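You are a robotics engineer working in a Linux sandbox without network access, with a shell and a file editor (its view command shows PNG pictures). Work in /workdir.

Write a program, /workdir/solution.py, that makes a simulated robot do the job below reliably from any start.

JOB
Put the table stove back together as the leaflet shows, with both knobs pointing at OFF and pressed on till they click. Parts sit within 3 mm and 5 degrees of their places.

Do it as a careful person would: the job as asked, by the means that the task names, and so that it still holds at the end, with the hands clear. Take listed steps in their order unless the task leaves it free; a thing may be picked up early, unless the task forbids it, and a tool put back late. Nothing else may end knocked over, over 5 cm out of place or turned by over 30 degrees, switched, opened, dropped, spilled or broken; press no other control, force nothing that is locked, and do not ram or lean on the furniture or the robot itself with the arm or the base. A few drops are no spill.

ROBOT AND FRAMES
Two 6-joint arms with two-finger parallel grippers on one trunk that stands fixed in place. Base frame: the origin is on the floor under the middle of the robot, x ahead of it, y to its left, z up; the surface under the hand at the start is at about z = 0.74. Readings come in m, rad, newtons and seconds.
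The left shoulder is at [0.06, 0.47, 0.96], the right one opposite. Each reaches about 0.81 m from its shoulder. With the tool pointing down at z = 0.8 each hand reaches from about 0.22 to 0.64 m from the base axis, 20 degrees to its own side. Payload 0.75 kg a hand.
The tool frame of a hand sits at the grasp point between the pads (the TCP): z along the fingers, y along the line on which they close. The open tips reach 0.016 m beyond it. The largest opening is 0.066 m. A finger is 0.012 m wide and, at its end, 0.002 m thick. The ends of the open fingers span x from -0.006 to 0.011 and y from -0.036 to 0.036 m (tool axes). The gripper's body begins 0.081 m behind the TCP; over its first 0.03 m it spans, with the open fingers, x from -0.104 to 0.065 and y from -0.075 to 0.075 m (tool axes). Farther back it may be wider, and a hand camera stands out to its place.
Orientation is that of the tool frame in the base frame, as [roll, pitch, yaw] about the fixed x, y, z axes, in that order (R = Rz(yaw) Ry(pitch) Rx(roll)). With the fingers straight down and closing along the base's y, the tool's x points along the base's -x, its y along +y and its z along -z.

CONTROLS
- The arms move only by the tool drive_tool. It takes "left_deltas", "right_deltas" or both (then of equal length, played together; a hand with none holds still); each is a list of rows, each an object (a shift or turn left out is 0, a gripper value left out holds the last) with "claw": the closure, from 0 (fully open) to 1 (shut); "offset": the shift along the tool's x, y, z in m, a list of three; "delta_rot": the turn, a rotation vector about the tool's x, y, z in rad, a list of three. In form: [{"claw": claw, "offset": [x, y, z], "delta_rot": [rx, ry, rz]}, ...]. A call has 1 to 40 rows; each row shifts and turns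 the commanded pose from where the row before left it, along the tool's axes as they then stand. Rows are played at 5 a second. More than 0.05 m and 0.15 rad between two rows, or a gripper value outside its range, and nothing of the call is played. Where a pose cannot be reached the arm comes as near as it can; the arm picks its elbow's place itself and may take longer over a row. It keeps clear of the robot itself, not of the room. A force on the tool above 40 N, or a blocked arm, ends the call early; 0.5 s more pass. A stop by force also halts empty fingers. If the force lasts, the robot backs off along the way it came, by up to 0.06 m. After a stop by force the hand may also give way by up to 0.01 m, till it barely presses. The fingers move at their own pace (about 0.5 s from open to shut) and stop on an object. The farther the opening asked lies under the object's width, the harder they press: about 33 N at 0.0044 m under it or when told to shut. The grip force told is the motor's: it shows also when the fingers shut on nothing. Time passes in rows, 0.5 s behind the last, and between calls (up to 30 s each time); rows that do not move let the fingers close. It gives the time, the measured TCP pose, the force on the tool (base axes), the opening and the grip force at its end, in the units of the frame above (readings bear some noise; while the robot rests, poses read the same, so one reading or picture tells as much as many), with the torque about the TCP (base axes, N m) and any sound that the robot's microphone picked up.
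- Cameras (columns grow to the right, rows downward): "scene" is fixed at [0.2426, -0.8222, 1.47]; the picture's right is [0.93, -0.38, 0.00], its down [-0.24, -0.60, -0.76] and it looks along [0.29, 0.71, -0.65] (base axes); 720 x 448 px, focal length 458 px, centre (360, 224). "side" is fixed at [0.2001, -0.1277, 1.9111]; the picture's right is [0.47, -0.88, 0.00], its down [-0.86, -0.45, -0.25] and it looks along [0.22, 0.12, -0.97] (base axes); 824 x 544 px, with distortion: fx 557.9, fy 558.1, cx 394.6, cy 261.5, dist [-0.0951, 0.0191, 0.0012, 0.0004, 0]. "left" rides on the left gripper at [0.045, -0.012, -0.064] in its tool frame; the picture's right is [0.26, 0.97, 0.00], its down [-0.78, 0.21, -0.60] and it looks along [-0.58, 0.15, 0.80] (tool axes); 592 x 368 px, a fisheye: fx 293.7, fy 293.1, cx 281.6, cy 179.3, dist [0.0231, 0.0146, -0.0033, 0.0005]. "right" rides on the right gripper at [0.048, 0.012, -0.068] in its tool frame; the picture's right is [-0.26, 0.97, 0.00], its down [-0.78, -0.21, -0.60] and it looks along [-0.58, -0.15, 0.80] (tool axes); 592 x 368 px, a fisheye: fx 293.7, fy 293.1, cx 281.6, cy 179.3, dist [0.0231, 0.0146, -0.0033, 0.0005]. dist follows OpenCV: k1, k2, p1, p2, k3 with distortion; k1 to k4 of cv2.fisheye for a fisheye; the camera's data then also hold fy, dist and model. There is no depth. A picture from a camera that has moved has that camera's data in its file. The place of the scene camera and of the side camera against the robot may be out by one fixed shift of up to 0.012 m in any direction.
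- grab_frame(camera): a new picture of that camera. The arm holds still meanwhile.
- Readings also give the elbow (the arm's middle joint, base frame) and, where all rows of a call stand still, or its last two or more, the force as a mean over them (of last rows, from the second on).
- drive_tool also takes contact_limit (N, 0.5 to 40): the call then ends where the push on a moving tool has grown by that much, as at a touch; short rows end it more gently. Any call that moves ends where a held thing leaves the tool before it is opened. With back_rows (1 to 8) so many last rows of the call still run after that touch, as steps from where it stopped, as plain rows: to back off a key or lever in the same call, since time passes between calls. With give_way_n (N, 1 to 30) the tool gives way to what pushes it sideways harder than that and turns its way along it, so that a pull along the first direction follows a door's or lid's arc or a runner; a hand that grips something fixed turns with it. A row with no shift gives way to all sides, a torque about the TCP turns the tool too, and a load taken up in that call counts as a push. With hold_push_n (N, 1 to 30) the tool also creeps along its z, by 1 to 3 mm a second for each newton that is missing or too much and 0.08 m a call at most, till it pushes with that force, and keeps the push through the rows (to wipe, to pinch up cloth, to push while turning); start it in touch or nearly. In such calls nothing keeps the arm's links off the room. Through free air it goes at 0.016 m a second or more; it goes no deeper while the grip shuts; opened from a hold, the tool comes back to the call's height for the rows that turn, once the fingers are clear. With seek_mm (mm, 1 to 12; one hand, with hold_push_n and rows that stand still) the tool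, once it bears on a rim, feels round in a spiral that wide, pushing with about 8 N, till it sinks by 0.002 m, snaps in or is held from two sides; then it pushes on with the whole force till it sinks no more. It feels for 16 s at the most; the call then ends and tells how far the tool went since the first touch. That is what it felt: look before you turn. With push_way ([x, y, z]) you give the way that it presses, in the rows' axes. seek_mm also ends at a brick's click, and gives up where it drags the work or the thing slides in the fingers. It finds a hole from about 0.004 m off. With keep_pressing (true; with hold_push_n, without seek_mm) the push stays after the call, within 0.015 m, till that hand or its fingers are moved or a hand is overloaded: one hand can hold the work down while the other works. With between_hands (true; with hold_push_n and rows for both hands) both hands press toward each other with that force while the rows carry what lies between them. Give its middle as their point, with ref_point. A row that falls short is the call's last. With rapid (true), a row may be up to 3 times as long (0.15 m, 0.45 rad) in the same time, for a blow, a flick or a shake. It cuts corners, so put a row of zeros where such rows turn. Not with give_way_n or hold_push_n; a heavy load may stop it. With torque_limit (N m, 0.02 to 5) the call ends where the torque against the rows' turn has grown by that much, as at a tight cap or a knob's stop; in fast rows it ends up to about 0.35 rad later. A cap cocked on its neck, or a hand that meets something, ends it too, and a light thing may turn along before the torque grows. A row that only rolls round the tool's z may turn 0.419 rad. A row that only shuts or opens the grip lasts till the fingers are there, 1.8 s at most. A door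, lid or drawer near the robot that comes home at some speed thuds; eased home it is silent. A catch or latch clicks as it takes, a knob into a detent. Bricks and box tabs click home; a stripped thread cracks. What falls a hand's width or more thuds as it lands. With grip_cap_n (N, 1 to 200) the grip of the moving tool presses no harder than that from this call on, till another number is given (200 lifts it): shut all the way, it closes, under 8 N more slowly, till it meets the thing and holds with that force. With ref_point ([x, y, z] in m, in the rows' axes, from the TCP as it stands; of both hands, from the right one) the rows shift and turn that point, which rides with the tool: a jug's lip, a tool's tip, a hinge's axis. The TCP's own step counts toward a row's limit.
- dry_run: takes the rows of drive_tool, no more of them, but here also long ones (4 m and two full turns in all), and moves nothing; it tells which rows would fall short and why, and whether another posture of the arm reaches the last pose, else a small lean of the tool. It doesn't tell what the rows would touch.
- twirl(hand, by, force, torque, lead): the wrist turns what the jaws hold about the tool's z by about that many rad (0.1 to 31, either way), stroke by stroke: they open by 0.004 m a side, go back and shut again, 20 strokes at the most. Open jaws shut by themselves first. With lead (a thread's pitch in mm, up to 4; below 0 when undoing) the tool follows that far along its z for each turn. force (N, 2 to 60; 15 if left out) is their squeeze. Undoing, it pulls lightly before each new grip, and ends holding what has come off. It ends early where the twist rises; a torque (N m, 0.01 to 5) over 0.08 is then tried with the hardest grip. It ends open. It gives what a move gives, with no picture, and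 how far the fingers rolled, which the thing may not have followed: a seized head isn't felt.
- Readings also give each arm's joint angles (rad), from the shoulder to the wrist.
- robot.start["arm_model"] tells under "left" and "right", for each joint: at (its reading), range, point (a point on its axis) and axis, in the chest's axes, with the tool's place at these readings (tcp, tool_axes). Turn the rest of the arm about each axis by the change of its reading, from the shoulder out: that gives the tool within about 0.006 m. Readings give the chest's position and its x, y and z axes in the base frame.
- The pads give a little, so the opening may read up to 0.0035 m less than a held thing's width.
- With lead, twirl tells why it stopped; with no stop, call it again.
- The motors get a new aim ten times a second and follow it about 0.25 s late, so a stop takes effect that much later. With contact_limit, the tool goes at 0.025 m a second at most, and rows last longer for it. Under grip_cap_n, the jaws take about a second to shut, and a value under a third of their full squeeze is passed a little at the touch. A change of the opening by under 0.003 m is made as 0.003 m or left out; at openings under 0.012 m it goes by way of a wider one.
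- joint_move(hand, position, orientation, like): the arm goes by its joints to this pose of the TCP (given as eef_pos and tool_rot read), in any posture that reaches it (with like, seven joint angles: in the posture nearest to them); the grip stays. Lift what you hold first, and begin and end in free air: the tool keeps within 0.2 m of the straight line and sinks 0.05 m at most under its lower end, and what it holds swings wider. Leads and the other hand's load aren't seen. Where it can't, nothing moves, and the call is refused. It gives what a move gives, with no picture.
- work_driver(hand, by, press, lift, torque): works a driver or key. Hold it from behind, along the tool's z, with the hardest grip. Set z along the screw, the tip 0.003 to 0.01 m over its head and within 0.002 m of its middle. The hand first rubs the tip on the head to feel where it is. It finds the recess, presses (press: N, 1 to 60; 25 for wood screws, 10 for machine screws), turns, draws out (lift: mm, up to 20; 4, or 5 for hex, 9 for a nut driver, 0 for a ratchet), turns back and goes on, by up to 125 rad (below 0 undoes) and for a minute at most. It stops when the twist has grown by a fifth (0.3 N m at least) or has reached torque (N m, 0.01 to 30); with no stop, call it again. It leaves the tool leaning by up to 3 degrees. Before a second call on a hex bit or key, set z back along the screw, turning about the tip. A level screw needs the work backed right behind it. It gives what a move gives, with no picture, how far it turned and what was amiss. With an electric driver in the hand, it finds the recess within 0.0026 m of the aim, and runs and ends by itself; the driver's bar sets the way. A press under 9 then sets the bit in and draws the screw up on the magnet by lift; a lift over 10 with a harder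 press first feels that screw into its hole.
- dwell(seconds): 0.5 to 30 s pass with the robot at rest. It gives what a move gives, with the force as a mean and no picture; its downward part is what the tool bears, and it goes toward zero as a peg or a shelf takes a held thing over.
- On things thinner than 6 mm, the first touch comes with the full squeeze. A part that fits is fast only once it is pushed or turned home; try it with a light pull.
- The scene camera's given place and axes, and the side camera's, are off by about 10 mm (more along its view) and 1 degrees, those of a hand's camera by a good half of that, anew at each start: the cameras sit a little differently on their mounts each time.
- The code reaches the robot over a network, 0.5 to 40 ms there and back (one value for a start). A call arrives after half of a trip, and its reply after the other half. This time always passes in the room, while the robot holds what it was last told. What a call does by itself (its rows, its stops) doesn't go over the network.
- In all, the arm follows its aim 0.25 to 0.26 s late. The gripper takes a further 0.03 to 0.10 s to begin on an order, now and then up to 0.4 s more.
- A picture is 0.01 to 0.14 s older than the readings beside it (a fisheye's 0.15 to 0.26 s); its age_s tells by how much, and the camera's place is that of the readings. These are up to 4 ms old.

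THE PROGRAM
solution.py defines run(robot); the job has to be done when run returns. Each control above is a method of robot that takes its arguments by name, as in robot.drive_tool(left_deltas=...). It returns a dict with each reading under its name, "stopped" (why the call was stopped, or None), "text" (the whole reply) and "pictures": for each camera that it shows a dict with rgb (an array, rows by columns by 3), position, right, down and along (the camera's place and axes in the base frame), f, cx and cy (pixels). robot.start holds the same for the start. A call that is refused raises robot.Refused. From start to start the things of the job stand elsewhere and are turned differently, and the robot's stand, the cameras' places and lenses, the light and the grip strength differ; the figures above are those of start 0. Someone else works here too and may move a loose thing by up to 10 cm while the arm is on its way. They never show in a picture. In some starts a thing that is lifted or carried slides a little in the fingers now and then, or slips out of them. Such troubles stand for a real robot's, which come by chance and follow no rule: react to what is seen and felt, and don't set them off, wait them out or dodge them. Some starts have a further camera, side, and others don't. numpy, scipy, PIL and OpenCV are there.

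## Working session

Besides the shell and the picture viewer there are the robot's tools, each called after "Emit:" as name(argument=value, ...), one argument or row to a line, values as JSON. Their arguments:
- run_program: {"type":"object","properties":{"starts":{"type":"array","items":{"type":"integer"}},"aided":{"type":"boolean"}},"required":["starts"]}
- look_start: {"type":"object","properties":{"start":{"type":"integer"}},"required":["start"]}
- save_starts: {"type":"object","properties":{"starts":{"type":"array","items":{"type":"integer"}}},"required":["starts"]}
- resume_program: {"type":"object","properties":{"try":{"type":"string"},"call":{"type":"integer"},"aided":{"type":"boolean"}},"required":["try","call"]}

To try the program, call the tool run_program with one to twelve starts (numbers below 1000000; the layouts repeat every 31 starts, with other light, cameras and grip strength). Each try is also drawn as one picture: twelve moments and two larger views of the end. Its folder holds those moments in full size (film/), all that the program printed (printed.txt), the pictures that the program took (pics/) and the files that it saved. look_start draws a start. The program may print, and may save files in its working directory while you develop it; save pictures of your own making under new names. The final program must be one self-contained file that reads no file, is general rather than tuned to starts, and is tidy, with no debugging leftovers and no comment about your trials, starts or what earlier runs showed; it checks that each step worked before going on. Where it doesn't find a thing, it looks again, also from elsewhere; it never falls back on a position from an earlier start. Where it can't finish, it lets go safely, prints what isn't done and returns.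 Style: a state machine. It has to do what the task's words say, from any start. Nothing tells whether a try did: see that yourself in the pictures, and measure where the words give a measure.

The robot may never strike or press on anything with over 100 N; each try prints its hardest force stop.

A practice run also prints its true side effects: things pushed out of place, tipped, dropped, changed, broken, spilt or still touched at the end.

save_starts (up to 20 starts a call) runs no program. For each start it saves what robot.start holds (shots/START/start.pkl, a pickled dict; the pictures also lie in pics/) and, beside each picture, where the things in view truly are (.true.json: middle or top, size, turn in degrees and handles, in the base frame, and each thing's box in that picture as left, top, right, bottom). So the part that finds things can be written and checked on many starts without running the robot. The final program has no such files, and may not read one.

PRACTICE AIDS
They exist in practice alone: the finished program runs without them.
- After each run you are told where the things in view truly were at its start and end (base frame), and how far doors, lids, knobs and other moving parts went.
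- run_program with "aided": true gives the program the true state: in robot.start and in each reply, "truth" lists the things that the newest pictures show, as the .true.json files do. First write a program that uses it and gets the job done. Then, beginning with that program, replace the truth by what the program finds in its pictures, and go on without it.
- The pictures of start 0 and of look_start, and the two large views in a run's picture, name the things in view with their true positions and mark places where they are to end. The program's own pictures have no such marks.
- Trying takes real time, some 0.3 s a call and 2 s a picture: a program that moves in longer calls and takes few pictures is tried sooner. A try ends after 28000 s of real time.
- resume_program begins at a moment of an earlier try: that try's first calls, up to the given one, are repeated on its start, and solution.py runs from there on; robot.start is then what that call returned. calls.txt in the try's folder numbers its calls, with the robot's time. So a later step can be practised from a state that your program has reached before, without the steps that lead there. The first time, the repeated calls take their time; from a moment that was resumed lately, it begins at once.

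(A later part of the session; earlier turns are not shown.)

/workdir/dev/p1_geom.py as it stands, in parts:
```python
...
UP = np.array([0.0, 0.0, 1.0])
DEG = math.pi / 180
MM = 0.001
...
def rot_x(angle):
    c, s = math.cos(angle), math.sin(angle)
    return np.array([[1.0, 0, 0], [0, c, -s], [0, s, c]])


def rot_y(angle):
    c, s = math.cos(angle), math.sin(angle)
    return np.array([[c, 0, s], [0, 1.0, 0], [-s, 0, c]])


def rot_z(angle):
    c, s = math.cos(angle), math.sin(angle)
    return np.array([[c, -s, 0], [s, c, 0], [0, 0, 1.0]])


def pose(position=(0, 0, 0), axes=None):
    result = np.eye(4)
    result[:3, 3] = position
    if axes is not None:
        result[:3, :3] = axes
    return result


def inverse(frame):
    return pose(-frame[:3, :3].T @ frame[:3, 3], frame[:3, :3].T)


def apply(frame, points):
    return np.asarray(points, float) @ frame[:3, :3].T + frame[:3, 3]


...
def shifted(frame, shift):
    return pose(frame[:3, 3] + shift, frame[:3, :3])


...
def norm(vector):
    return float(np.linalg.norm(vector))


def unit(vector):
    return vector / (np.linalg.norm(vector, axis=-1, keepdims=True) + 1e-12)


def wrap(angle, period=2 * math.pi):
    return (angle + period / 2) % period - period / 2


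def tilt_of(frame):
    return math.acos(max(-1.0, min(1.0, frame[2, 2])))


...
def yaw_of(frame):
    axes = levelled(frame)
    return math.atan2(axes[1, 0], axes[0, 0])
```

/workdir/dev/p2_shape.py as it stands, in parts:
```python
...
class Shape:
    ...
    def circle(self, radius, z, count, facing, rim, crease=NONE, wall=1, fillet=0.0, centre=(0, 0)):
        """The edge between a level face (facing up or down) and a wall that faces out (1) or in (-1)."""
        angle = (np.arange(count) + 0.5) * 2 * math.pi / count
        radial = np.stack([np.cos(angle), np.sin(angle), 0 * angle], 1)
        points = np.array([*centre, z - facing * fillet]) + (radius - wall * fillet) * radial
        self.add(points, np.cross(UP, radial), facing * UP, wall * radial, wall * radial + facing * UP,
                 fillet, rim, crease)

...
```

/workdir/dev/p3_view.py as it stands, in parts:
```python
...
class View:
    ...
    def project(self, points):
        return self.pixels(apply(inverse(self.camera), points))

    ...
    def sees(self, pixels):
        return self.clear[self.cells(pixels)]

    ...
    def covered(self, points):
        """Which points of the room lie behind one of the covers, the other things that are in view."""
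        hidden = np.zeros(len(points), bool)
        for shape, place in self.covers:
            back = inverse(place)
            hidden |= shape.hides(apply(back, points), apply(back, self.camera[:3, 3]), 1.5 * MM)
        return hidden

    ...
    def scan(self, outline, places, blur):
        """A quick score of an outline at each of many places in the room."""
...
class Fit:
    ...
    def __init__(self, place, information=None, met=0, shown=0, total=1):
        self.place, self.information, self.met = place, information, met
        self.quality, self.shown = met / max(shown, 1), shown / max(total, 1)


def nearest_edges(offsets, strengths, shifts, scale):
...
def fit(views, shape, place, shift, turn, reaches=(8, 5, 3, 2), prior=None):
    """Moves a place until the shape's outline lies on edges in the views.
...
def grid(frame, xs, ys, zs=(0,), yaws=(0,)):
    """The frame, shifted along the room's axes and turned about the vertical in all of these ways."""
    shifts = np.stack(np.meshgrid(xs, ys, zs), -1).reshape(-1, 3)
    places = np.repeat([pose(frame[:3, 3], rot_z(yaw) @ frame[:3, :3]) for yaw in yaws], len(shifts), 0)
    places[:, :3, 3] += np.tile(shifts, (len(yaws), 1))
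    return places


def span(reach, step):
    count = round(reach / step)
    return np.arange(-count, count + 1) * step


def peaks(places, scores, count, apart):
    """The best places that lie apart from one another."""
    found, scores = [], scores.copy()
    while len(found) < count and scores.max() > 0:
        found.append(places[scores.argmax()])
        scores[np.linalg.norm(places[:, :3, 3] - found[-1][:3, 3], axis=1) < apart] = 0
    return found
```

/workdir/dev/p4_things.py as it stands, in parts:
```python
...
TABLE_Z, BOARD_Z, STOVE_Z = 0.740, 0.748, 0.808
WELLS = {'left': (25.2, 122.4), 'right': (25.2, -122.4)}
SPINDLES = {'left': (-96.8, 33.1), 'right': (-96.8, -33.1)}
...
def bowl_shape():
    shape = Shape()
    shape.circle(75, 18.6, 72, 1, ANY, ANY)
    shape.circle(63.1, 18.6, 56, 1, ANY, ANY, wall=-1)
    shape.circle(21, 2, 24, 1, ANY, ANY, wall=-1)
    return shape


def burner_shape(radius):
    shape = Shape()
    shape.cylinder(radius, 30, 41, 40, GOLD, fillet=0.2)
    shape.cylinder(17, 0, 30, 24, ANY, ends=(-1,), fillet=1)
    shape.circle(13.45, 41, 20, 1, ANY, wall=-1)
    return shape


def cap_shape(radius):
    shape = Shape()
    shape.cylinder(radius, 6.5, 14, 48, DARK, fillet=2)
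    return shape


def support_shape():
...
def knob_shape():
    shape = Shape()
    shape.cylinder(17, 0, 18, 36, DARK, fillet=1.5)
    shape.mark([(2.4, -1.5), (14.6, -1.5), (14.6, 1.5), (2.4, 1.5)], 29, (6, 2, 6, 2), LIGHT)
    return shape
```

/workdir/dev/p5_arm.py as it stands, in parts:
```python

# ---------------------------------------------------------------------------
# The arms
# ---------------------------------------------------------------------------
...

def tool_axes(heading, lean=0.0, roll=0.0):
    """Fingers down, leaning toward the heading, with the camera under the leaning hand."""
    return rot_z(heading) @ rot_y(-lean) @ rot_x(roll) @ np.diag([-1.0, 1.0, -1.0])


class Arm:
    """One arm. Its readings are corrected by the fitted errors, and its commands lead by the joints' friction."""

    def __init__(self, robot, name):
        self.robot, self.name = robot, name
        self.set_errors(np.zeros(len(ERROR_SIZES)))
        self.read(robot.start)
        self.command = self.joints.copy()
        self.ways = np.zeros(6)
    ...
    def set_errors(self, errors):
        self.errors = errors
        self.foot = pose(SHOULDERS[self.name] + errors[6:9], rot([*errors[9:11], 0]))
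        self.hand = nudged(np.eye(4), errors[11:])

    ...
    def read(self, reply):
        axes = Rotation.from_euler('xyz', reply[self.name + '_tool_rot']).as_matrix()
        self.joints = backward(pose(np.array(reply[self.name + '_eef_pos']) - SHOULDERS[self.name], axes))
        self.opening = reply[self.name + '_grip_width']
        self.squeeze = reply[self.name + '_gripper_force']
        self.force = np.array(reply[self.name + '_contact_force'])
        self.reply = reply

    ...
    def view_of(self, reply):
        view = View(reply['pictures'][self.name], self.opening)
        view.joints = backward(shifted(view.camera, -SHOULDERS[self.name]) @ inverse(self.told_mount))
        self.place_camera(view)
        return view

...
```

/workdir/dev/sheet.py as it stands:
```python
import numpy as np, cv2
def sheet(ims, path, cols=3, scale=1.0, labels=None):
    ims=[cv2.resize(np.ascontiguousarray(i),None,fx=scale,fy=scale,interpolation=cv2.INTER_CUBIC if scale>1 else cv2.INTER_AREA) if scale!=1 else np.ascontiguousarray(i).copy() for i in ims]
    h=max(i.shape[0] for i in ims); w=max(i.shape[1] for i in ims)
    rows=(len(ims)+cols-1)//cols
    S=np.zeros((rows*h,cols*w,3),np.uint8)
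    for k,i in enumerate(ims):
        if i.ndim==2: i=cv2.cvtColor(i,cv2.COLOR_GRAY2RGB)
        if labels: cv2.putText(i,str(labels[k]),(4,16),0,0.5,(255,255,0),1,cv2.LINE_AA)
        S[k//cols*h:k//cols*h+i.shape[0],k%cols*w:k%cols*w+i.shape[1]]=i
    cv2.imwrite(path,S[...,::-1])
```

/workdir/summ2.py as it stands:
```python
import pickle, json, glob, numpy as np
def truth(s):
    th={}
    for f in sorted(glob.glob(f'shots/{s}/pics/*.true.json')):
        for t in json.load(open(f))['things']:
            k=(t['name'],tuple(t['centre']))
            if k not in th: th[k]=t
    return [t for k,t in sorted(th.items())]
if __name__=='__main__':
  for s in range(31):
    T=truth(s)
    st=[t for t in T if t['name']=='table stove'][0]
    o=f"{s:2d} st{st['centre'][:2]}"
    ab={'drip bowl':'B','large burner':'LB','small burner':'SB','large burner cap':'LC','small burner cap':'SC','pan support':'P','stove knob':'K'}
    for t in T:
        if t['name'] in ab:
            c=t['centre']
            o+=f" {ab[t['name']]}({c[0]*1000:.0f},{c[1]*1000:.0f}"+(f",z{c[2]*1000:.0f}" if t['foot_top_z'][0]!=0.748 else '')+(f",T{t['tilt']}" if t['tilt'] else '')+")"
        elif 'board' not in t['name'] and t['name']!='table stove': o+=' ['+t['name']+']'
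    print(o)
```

View /tmp/a.png

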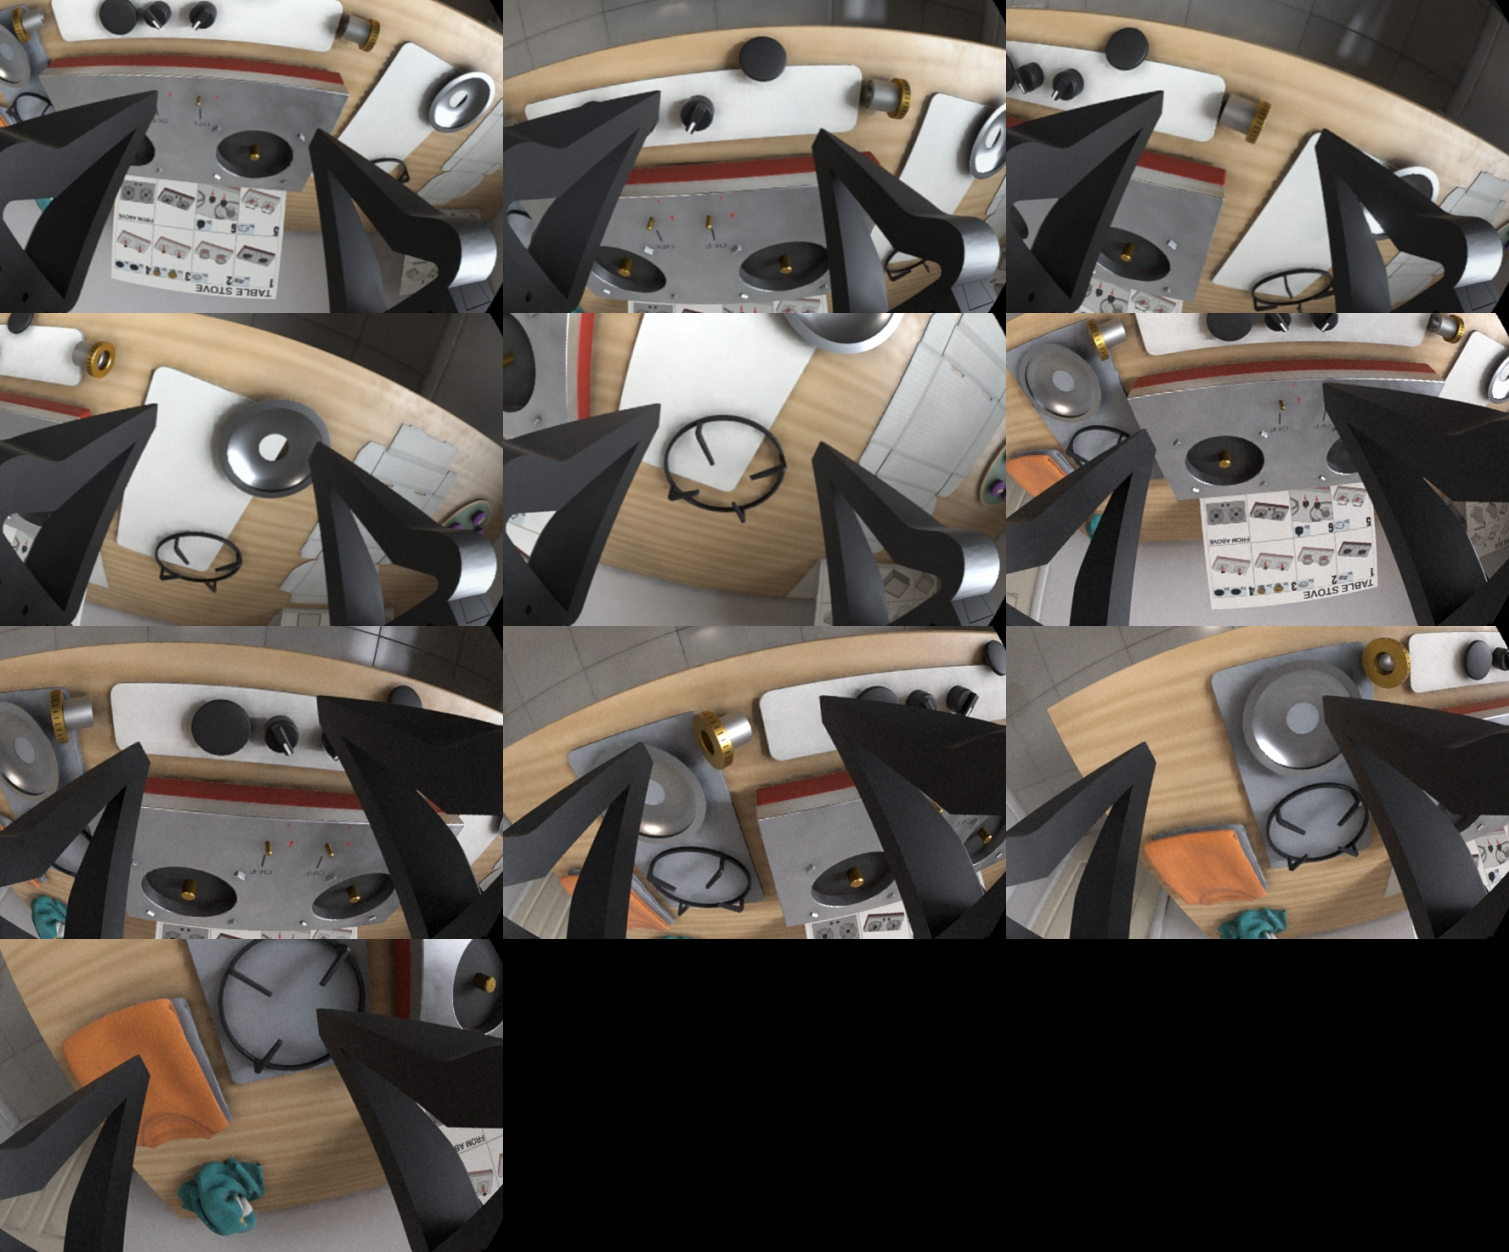

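```bash
cd /workdir/dev; cp p4_things.py p4_old.py; cp p6_room.py p6_old.py
cat >> p4_things.py <<'E'


PAD = np.array([4.5, 0, 12]) * MM
BOWL_RIM = np.array([0, -60, 8]) * MM


def tool_axes(heading, lean=0.0, roll=0.0):
    """Fingers down, leaning toward the heading, with the camera under the leaning hand."""
    return rot_z(heading) @ rot_y(-lean) @ rot_x(roll) @ np.diag([-1.0, 1.0, -1.0])


def grasp_at(point, heading, lean, roll=0.0):
    """The tool's pose with its pads at the point."""
    axes = tool_axes(heading, lean, roll)
    return pose(np.array(point) * MM - axes @ PAD, axes)


def leaning_grasps(most, point_at, headings=(0,)):
    """Grasps (as the part is taken, as it is set down, cost) that lean more and more."""
    grasps = []
    for heading, lean in itertools.product(headings, np.arange(0, most + 1, 5) * DEG):
        grasp = grasp_at(point_at(lean), heading, lean)
        grasps.append((grasp, grasp, 0.3 * lean + 0.6 * lean ** 2))
    return grasps


def bowl_grasps():
    """One finger deep inside the wall and one under the flange: the bowl hangs between three points."""
    grasps = []
    for side, take, give in itertools.product((1, -1), (25, 30), (30, 35, 40)):
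        grasps.append((grasp_at((0, -61.0 - 0.04 * (take - 25), 11.6 + 0.1 * (take - 25)), (1 - side) * math.pi / 2, 0, side * take * DEG),
                       grasp_at((0, -61.0, 13.5), (1 - side) * math.pi / 2, 0, side * give * DEG),
                       0.02 * (take - 25) + 0.02 * abs(give - 35)))
    return grasps


class Kind:
    """What is known of a kind of part (sizes in mm).

    profile: the radii and heights of its hull. tilts: the ways in which it rests, in degrees.
    repeat: the turn about its axis that leaves it the same, 0 where it is round.
    widths: the openings at which it is held. opening: the opening with which the hand goes over it.
    mouth, seat: the heights of its foot over the stove where it first meets it and where it is home."""

    def __init__(self, name, shape, profile, tilts, repeat, grasps, widths, opening, mouth, seat):
        self.name, self.shape, self.profile = name, shape, np.array(profile) * MM
        self.radius, self.height = self.profile.max(0)
        self.hull = np.array([rot_z(k * math.pi / 6) @ [r, 0, z] for r, z in self.profile for k in range(12)])
        self.middle = self.height / 2 * UP
        self.tilts, self.repeat = np.array(tilts) * DEG, repeat * DEG
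        self.turns = np.array([pose(axes=rot_z(k * DEG)) for k in range(0, 360, repeat or 10)])
        self.takes, self.gives, self.costs = (np.array(column) for column in zip(*grasps))
        self.widths, self.opening = np.array(widths) * MM, opening * MM
        self.mouth, self.seat = mouth * MM, seat * MM

    def resting(self, spot, axes):
        """The part's frame when it rests so turned, its middle over a spot on a level face."""
        place = pose(spot - axes @ self.middle * [1, 1, 0], axes)
        return shifted(place, -(self.hull @ axes[2]).min() * UP)

    def postures(self, spot):
        """The part resting over a spot in all the ways that it can."""
        yaws = np.arange(0, self.repeat, 15 * DEG) if self.repeat else [0]
        return [self.resting(spot, rot_z(way) @ rot_y(tilt) @ rot_z(yaw)) for tilt in self.tilts
                for way in np.arange(0, 360, 20 if tilt else 360) * DEG for yaw in (yaws[::6] if tilt else yaws)]


def burner_kind(size, radius):
    lying = math.atan2(30, radius - 17) / DEG
    return Kind(size + ' burner', burner_shape(radius), [(17, 0), (radius, 30), (radius, 41)],
                (0, 16, lying - 14, lying), 0, leaning_grasps(90, lambda lean: (0, 0, 35.5)),
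                (2 * radius - 4, 2 * radius + 1.5), 66, 3, -27)


def cap_kind(size, radius):
    return Kind(size + ' cap', cap_shape(radius), [(12, 0), (radius, 6.5), (radius, 14)],
                (0, math.atan2(6.5, radius - 11) / DEG), 0,
                leaning_grasps(55, lambda lean: (0, 0, 7 + 4 * math.cos(lean) + 5 * math.sin(lean))),
                (2 * radius - 4, 2 * radius + 1.5), 66, 14, 7.5)


BOWL = Kind('drip bowl', bowl_shape(), [(45, 0), (75, 16.6), (75, 18.6)], (0,), 0, bowl_grasps(), (0.6, 15), 22, 10, -16.6)
BURNERS = {'left': burner_kind('small', 23), 'right': burner_kind('large', 29)}
CAPS = {'left': cap_kind('small', 23), 'right': cap_kind('large', 29)}
SUPPORT = Kind('pan support', support_shape(), [(87, 0), (87, 38)], (0,), 90,
               leaning_grasps(50, lambda lean: (-48, 0, 33)), (2.5, 7), 26, 8, 0)
KNOB = Kind('knob', knob_shape(), [(17, 0), (17, 29)], (0,), 360,
            leaning_grasps(45, lambda lean: (0, 0, 19.5 + 4 * math.cos(lean) + 5 * math.sin(lean)), (0, math.pi)),
            (6, 11), 26, 16, 1.5)


class Part:
    """A part, the side on which it belongs, and its place in the room (None while that is unknown)."""

    def __init__(self, kind, side):
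        self.kind, self.side = kind, side
        self.place, self.last_seen = None, None
        self.seated, self.tries = False, 0

    def __str__(self):
        return f'{self.side} {self.kind.name}'

    def seat(self, stove):
        x, y = (SPINDLES if self.kind is KNOB else WELLS)[self.side]
        return stove @ pose((x * MM, y * MM, self.kind.seat), rot_z(45 * DEG if self.kind is SUPPORT else 0))


def parts_in_order():
    steps = ({'left': BOWL, 'right': BOWL}, BURNERS, CAPS, {'left': SUPPORT, 'right': SUPPORT}, {'left': KNOB, 'right': KNOB})
    return [Part(kind, side) for step in steps for side, kind in step.items()]
E
python - <<'E'
import re
s=open('p5_arm.py').read()
a=s.index('def tool_axes'); b=s.index('class Arm')
open('p5_arm.py','w').write(s[:a]+s[b:])
s=open('p6_room.py').read()
a=s.index('# ---------------------------------------------------------------------------\n# Finding the stove')
open('p6_room.py','w').write(s[:a].rstrip()+'\n')
open('p7_find.py','w').write('\n\n'+s[a:])
E
cat >> p7_find.py <<'E'


# ---------------------------------------------------------------------------
# Finding the parts
# ---------------------------------------------------------------------------

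def likely_places(views, shape, guesses, reach, step, rises=(0,)):
    """Places round the guesses, with their quick scores in the views."""
    places, scores = [], []
    for guess in guesses:
        places.append(grid(guess, span(reach, step), span(reach, step), rises))
        scores.append(np.zeros(len(places[-1])))
        for view in views:
            blur = min(max(round(0.6 * step * view.focal[0] / norm(guess[:3, 3] - view.camera[:3, 3])), 1.5), 4)
            outline = shape.outline(view, guess)
            scores[-1] += view.scan([column[::1 + len(column) // 70] for column in outline], places[-1], blur)
    return np.concatenate(places), np.concatenate(scores)


def best_fit(views, shape, guesses, reach, step, rises=(0,), shift=0.004, turn=0.08):
    """The best fit of the shape within that reach of one of the guesses."""
    places, scores = likely_places(views, shape, guesses, reach, step, rises)
    each = len(places) // len(guesses)
    tops = sorted((first + scores[first:first + each].argmax() for first in range(0, len(places), each)),
                  key=lambda k: -scores[k])
    starts = list(places[tops[:3]]) + peaks(places, scores, 3, 2 * step)[1:]
    return max((fit(views, shape, start, shift, turn, (7, 5, 4, 3, 2, 2)) for start in starts), key=lambda found: found.score)


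def ground(stove, point):
    """The spot under a point, on the stove or else between table and board."""
    x, y, _ = apply(inverse(stove), point)
    return np.array([*point[:2], STOVE_Z if abs(x) < 0.13 and abs(y) < 0.235 else (TABLE_Z + BOARD_Z) / 2])


def seeing(views, kind, place):
    """The views that show most of a part at that place, the nearest first."""
    hull = apply(place, kind.hull)
    distances = [norm(view.camera[:3, 3] - place[:3, 3]) for view in views]
    return [views[k] for k in np.argsort(distances)
            if distances[k] < 0.42 and views[k].sees(views[k].project(hull)).mean() > 0.5][:3]


def sightings(views, kind, stove, centre, reach):
    """The fits of a kind of part within that reach of a centre, wherever the views may show one."""
    tile, found, tried = 0.06, [], []
    spots = [ground(stove, place[:3, 3]) for place in grid(pose(centre), span(reach, tile), span(reach, tile))]
    for view in views:
        guesses = [pose(spot) for spot in spots if seeing([view], kind, pose(spot))]
        if not guesses:
            continue
        for seed in peaks(*likely_places([view], kind.shape, guesses, tile / 2, 0.004), 3, 1.2 * kind.radius):
            if all(norm(seed[:3, 3] - other[:3, 3]) > 0.008 for other in tried):
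                tried.append(seed)
                reach = 0.021 if len(kind.tilts) > 1 else 0.006
                first = best_fit([view], kind.shape, kind.postures(seed[:3, 3]), reach, 0.003, turn=0.15)
                if first.quality > 0.5:
                    found.append(fit(seeing(views, kind, first.place) or [view], kind.shape, first.place, 0.006, 0.15))
    return found
E
python - <<'E'
s=open('p3_view.py').read()
s=s.replace("""        self.quality, self.shown = met / max(shown, 1), shown / max(total, 1)
""","""        self.quality, self.shown = met / max(shown, 1), shown / max(total, 1)
        self.score = met / (shown + 15)
""")
open('p3_view.py','w').write(s)
E
cat > dbg.py <<'E'
import cv2, numpy as np
def draw(view,shape,place,im=None,col=(0,255,0),z=1,gam=0.7):
    if im is None: im=cv2.resize((255*(view.image/255.).clip(0,1)**gam).astype('uint8'),None,fx=z,fy=z,interpolation=cv2.INTER_CUBIC)
    P,Tn,kind=shape.outline(view,place); W=P@place[:3,:3].T+place[:3,3]; uv=view.project(W)
    for (u,v),f in zip(uv,view.sees(uv)&~view.covered(W)):
        if abs(u)<1e4 and abs(v)<1e4: cv2.circle(im,(int(((u+.5)*z-.5)*8),int(((v+.5)*z-.5)*8)),7,col if f else (255,0,255),-1,cv2.LINE_AA,3)
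    return im
def crop(view,shape,place,size=360,pad=14,gam=0.7):
    P,Tn,kind=shape.outline(view,place); W=P@place[:3,:3].T+place[:3,3]; uv=view.project(W)
    c=(uv.min(0)+uv.max(0))/2; h=min((uv.max(0)-uv.min(0)).max()/2+pad,300); z=size/2/h
    A=np.array([[z,0,size/2-z*c[0]],[0,z,size/2-z*c[1]]])
    im=cv2.warpAffine((255*(view.image/255.).clip(0,1)**gam).astype('uint8'),A,(size,size),flags=cv2.INTER_CUBIC)
    for (u,v),f in zip(uv*z+A[:,2],view.sees(uv)&~view.covered(W)):
        if abs(u)<1e4 and abs(v)<1e4: cv2.circle(im,(int(u*8),int(v*8)),8,(0,255,0) if f else (255,0,255),-1,cv2.LINE_AA,3)
    return im
E
cat > t_det.py <<'E'
import sys,pickle,time,os
for f in ('p1_geom','p2_shape','p3_view','p4_things','p5_arm','p6_room','p7_find'): exec(open(f'/workdir/dev/{f}.py').read())
sys.path.insert(0,'/workdir'); os.chdir('/workdir')
from summ2 import truth
np.set_printoptions(suppress=True,precision=1,linewidth=170)
NAMES={'drip bowl':'drip bowl','small burner':'small burner','large burner':'large burner','small cap':'small burner cap','large cap':'large burner cap','pan support':'pan support','knob':'stove knob'}
for s in (1,2):
    d=pickle.load(open(f'runs/011_start{s}/survey.pkl','rb')); views=[]
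    for n in ('left','right'):
        a=Arm.__new__(Arm); a.name=n; e,a.mount,a.told_mount=d['arms'][n]; a.set_errors(e)
        for p,o in d['raw'][n][6:]: a.opening=o; views.append(a.view_of({'pictures':{n:p}}))
    stove=d['stove']; T=truth(s); st=[t for t in T if t['name']=='table stove'][0]; W=pose([*st['centre'][:2],STOVE_Z])@inverse(stove)
    for kind in (BOWL,*BURNERS.values(),*CAPS.values(),SUPPORT,KNOB):
        t0=time.time(); F=sightings(views,kind,stove,stove[:3,3],0.66); F.sort(key=lambda f:-f.score); print(s,kind.name,f'{time.time()-t0:.1f}s',len(F)); seen=[]
        for f in F:
            c=apply(W@f.place,kind.middle)
            if any(norm(c-x)<.02 for x in seen) or len(seen)>3: continue
            seen.append(c); t=min((t for t in T if t['name']==NAMES[kind.name]),key=lambda t:norm(np.array(t['centre'])-c))
            print(f'   s{f.score:.2f} q{f.quality:.2f}/{f.met}',(c-t['centre'])*1e3,f'tilt {tilt_of(f.place)/DEG:.0f}/{t["tilt"]}',f'yaw {wrap(yaw_of(f.place)-(t["yaw"]+90)*DEG,kind.repeat)/DEG:.0f}' if kind.repeat else '')
E
python t_det.py
```

```text
1 drip bowl 1.5s 3
   s0.81 q0.86/221 [-0.5  1.3 -0. ] tilt 1/0 
   s0.79 q0.83/231 [-0.1 -0.9  0.1] tilt 1/0 
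   s0.32 q0.36/44 [245.1 -45.4  -0.6] tilt 5/0 
1 small burner 4.5s 7
   s0.61 q0.65/127 [-0.4  2.3 -0.9] tilt 3/0 
   s0.61 q0.67/102 [  63.  -477.     9.6] tilt 65/0 
   s0.27 q0.29/56 [  66.4 -498.6    9.8] tilt 15/0 
1 large burner 5.0s 6
   s0.76 q0.85/116 [-0.6 -0.8  1.1] tilt 68/69 
   s0.46 q0.53/47 [ 25.5 432.9   5.9] tilt 52/69 
1 small cap 2.7s 14
   s0.87 q1.00/104 [-1.   1.  -2.8] tilt 1/0 
   s0.53 q0.72/31 [354.7 202.8   0. ] tilt 19/0 
   s0.53 q0.58/91 [ 210.3 -486.2   -5.4] tilt 43/0 
   s0.46 q0.60/31 [362.2 241.3   0.1] tilt 34/0 
1 large cap 3.2s 15
   s0.72 q0.92/48 [-0.4 -0.5 -0.5] tilt 1/0 
   s0.51 q0.56/76 [-22.  220.1  -8.6] tilt 22/0 
   s0.45 q0.52/54 [ 198.1 -286.9  -15. ] tilt 47/0 
   s0.42 q0.46/72 [ 201.4 -242.3  -12.5] tilt 40/0 
1 pan support 2.4s 2
   s0.81 q0.89/135 [ 0.1  0.3 -0.4] tilt 1/0 yaw 0
   s0.80 q0.89/126 [-0.3 -1.   1.3] tilt 0/0 yaw 0
1 knob 2.2s 7
   s0.72 q0.89/57 [ 0.2  0.2 -3.5] tilt 0/0 yaw 1
   s0.70 q0.86/55 [ 0.1  0.1 -2.2] tilt 1/0 yaw -1
   s0.47 q0.58/37 [345.6 308.4  -9.9] tilt 20/0 yaw 94
   s0.46 q0.61/27 [ 342.3 -307.4   -7. ] tilt 19/0 yaw -86
2 drip bowl 1.6s 3
   s0.79 q0.84/176 [-1.5 -0.3  0.5] tilt 1/0 
   s0.73 q0.82/107 [-1.2  0.7  0.1] tilt 0/0 
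   s0.37 q0.39/148 [161.9  12.5   0.4] tilt 3/0 
2 small burner 4.8s 3
   s0.61 q0.65/148 [-1.   0.7 -2.2] tilt 79/79 
2 large burner 5.1s 5
   s0.77 q0.83/166 [-0.9 -0.5 -0. ] tilt 55/55 
   s0.47 q0.55/47 [65.  85.   1.6] tilt 52/55 
   s0.25 q0.27/62 [  7.5 474.6  -4. ] tilt 72/55 
2 small cap 2.8s 17
   s0.70 q0.90/47 [453.2 337.5   5.6] tilt 44/28 
   s0.68 q0.78/81 [-1.3  0.5 -3.3] tilt 5/28 
   s0.55 q0.66/50 [ 53.9 -77.4 -11.8] tilt 20/28 
   s0.52 q0.67/35 [443.7 284.2   2.7] tilt 49/28 
2 large cap 2.8s 16
   s0.69 q0.88/46 [-0.3 -0.1 -0.6] tilt 1/0 
   s0.54 q0.69/36 [399.8 537.5   1.1] tilt 37/0 
   s0.45 q0.51/53 [-52.2 183.9   0.8] tilt 37/0 
   s0.42 q0.54/28 [308.8 578.8  -1.6] tilt 32/0 
2 pan support 2.2s 2
   s0.81 q0.87/170 [-0.   1.3 -0.4] tilt 4/4 yaw -1
   s0.79 q0.87/123 [-1.7 -0.6  1.3] tilt 0/0 yaw -0
2 knob 2.3s 7
   s0.71 q0.88/56 [ 0.4  0.5 -1.7] tilt 1/0 yaw -2
   s0.70 q0.86/55 [ 0.  -0.6 -3.2] tilt 1/0 yaw -1
   s0.41 q0.50/32 [ 304.  -447.4   -2.3] tilt 8/0 yaw -41
   s0.36 q0.39/75 [ -7.8 181.6 -10.8] tilt 22/0 yaw 172
```

```bash
cd /workdir/dev; cat > t_lib.py <<'E'
import sys,pickle,time,os
for f in ('p1_geom','p2_shape','p3_view','p4_things','p5_arm','p6_room','p7_find'): exec(open(f'/workdir/dev/{f}.py').read())
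sys.path.insert(0,'/workdir'); sys.path.insert(0,'/workdir/dev'); os.chdir('/workdir')
from summ2 import truth
from sheet import sheet
from dbg import draw,crop
np.set_printoptions(suppress=True,precision=1,linewidth=170)
NAMES={'drip bowl':'drip bowl','small burner':'small burner','large burner':'large burner','small cap':'small burner cap','large cap':'large burner cap','pan support':'pan support','knob':'stove knob'}
def survey(s):
    d=pickle.load(open(f'runs/011_start{s}/survey.pkl','rb')); views=[]
    for n in ('left','right'):
        a=Arm.__new__(Arm); a.name=n; e,a.mount,a.told_mount=d['arms'][n]; a.set_errors(e)
        for p,o in d['raw'][n][6:]: a.opening=o; views.append(a.view_of({'pictures':{n:p}}))
    return views,d['stove']
E
cat > t1.py <<'E'
exec(open('/workdir/dev/t_lib.py').read())
ims=[]
for s in (1,2):
    views,stove=survey(s)
    for kind in BURNERS.values():
        f=max(sightings(views,kind,stove,stove[:3,3],0.66),key=lambda f:f.score)
        ims+=[crop(v,kind.shape,f.place,300) for v in seeing(views,kind,f.place)]
sheet(ims,'/tmp/a.png',cols=4)
E
python t1.py
```

```text
(no output)
```

View /tmp/a.png

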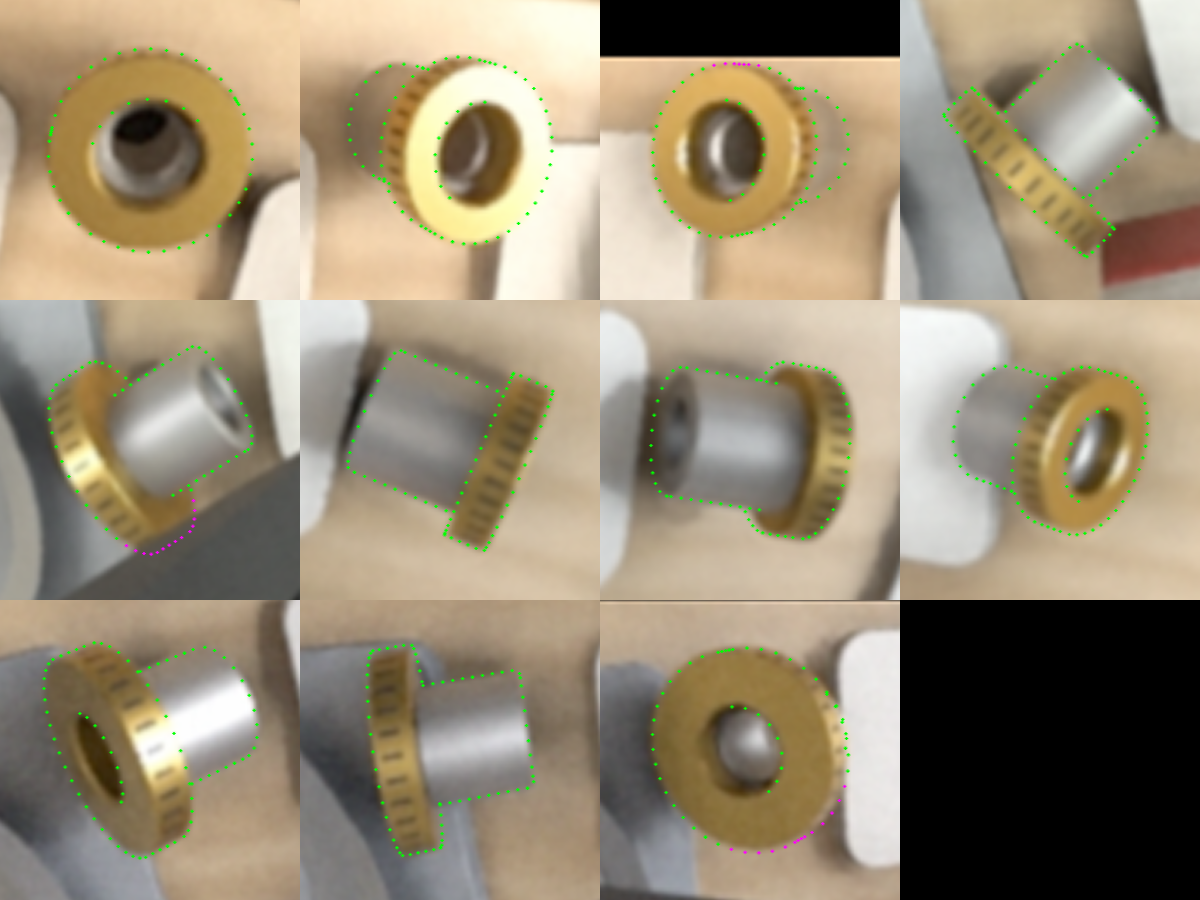

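```bash
cd /workdir/dev; cat > t1.py <<'E'
exec(open('/workdir/dev/t_lib.py').read())
def radial(v,place,z,rs,half=None):
    a=np.linspace(0,2*np.pi,72,endpoint=False); eye=apply(inverse(place),v.camera[:3,3]); a0=math.atan2(eye[1],eye[0])
    P=np.stack([rs[:,None]*np.cos(a+a0),rs[:,None]*np.sin(a+a0),z+0*rs[:,None]*a],-1)*MM
    uv=v.project(apply(place,P)); I=cv2.remap(v.image,uv.astype(np.float32),None,cv2.INTER_LINEAR)
    g=np.linalg.norm(np.diff(I,axis=0),axis=-1); return rs[g.argmax(0)].reshape(8,9)[:,[0,4]].ravel()
for s in (1,2):
    views,stove=survey(s)
    for kind in BURNERS.values():
        f=max(sightings(views,kind,stove,stove[:3,3],0.66),key=lambda f:f.score)
        for v in seeing(views,kind,f.place):
            e=unit(apply(inverse(f.place),v.camera[:3,3])); g=fit([v],kind.shape,f.place,.002,.03)
            if e[2]>.4: print(s,kind.name,'top',radial(v,g.place,41,np.arange(8,17,.2)))
            if e[2]<-.25: print(s,kind.name,'bot',radial(v,g.place,0,np.arange(5,14,.2)))
E
python t1.py
```

```text
1 small burner top [13.4 11.2 10.4  8.8  8.  14.  10.2  9.4 13.2 13.4 12.4 13.2 12.8 12.8 13.  13.4]
1 small burner top [12.8 12.4 13.2 13.4 13.4 13.6 13.  13.  13.8 13.2 13.8 13.6 13.6 13.6 13.  13. ]
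1 small burner top [13.6 13.2 12.6 13.4 13.  13.4 13.4 11.8 10.8 11.6 13.2 13.6 14.2 13.6 13.8 13.2]
1 large burner bot [13.4 13.2 12.4 10.  11.  11.8  9.2 12.2 13.4 11.2  6.   5.2 10.4 11.6  5.2 12.8]
2 small burner bot [ 5.   5.  13.  13.2 13.4 13.6 13.4 12.4 12.8 13.  13.4 13.4 13.6 11.2 12.8 11. ]
2 small burner top [ 8.6  8.4  8.6 12.  12.  12.2 10.  10.6  8.4  9.  11.8 12.4 12.6 13.2 13.8  9.6]
2 large burner top [12.8 14.4 13.4 12.8 11.8 11.4 10.   9.4  9.6  8.6  8.8  8.4 11.2 12.4 14.6 14.6]
2 large burner top [10.4 10.6 12.6 14.4 12.8 12.8 12.4  8.  11.4 14.  13.2 12.8 13.4 13.  14.  12. ]
```

```bash
cd /workdir/dev; cat > t1.py <<'E'
exec(open('/workdir/dev/t_lib.py').read())
L=pickle.load(open('runs/012_start0/log.pkl','rb')); D={l['tag']:l for l in L}
ims=[D[t]['pic']['rgb'] for t in ('cap under','knob under','knob hover','support hover')]
ims+=[cv2.imread(f)[...,::-1] for f in sorted(__import__('glob').glob('runs/018_start21/film/*'))[2:4]]
sheet(ims,'/tmp/a.png',cols=2)
E
python t1.py
```

```text
(no output)
```

View /tmp/a.png

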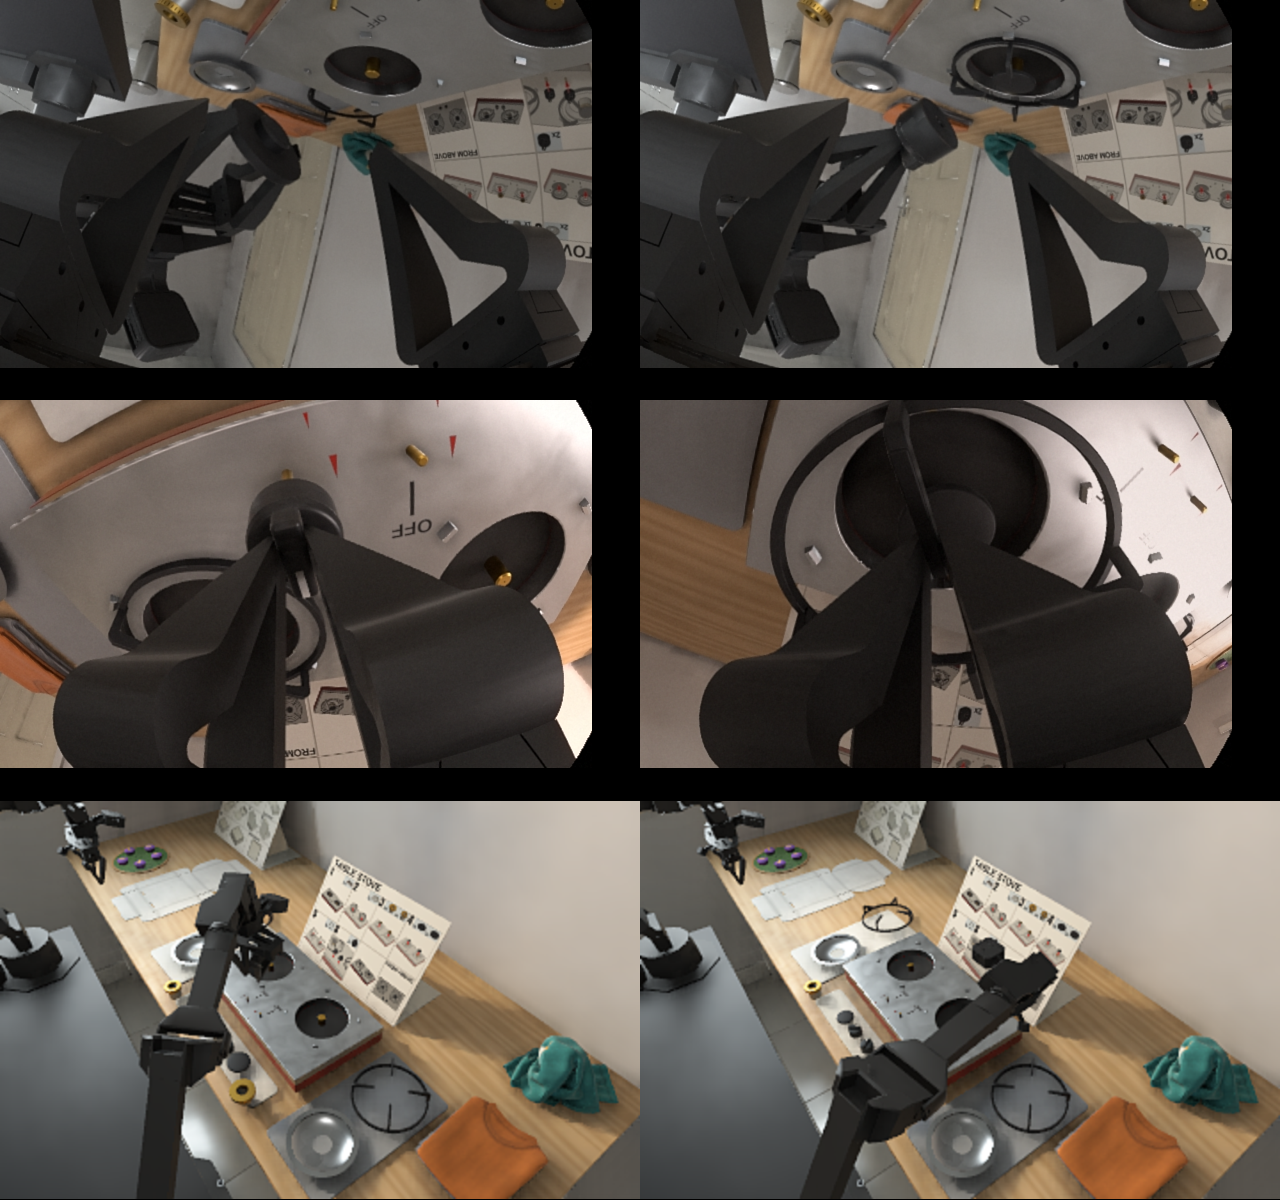

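```bash
cd /workdir/dev; cat > t1.py <<'E'
exec(open('/workdir/dev/t_lib.py').read())
views,stove=survey(2)
s=pickle.load(open('shots/0/start.pkl','rb')); ims=[]
for cam in ('scene','side'):
    p=s['pictures'][cam]; im=p['rgb'].copy(); R=np.array([p['right'],p['down'],p['along']])
    for z,col in ((0.74,(255,0,0)),(0.83,(0,255,0))):
        for x in (0.1,0.15,0.2,0.25):
            P=np.array([[x,y,z] for y in np.arange(-.5,.51,.02)])
            uv,_=cv2.projectPoints((P-p['position'])@R.T,np.zeros(3),np.zeros(3),np.array([[p['f'],0,p['cx']],[0,p.get('fy',p['f']),p['cy']],[0,0,1.]]),np.array(p.get('dist',[0]*5),float))
            for u,v in uv[:,0]: cv2.circle(im,(int(u),int(v)),1,col,-1)
    ims.append(im)
sheet(ims,'/tmp/a.png',cols=2)
E
python t1.py
```

```text
(no output)
```

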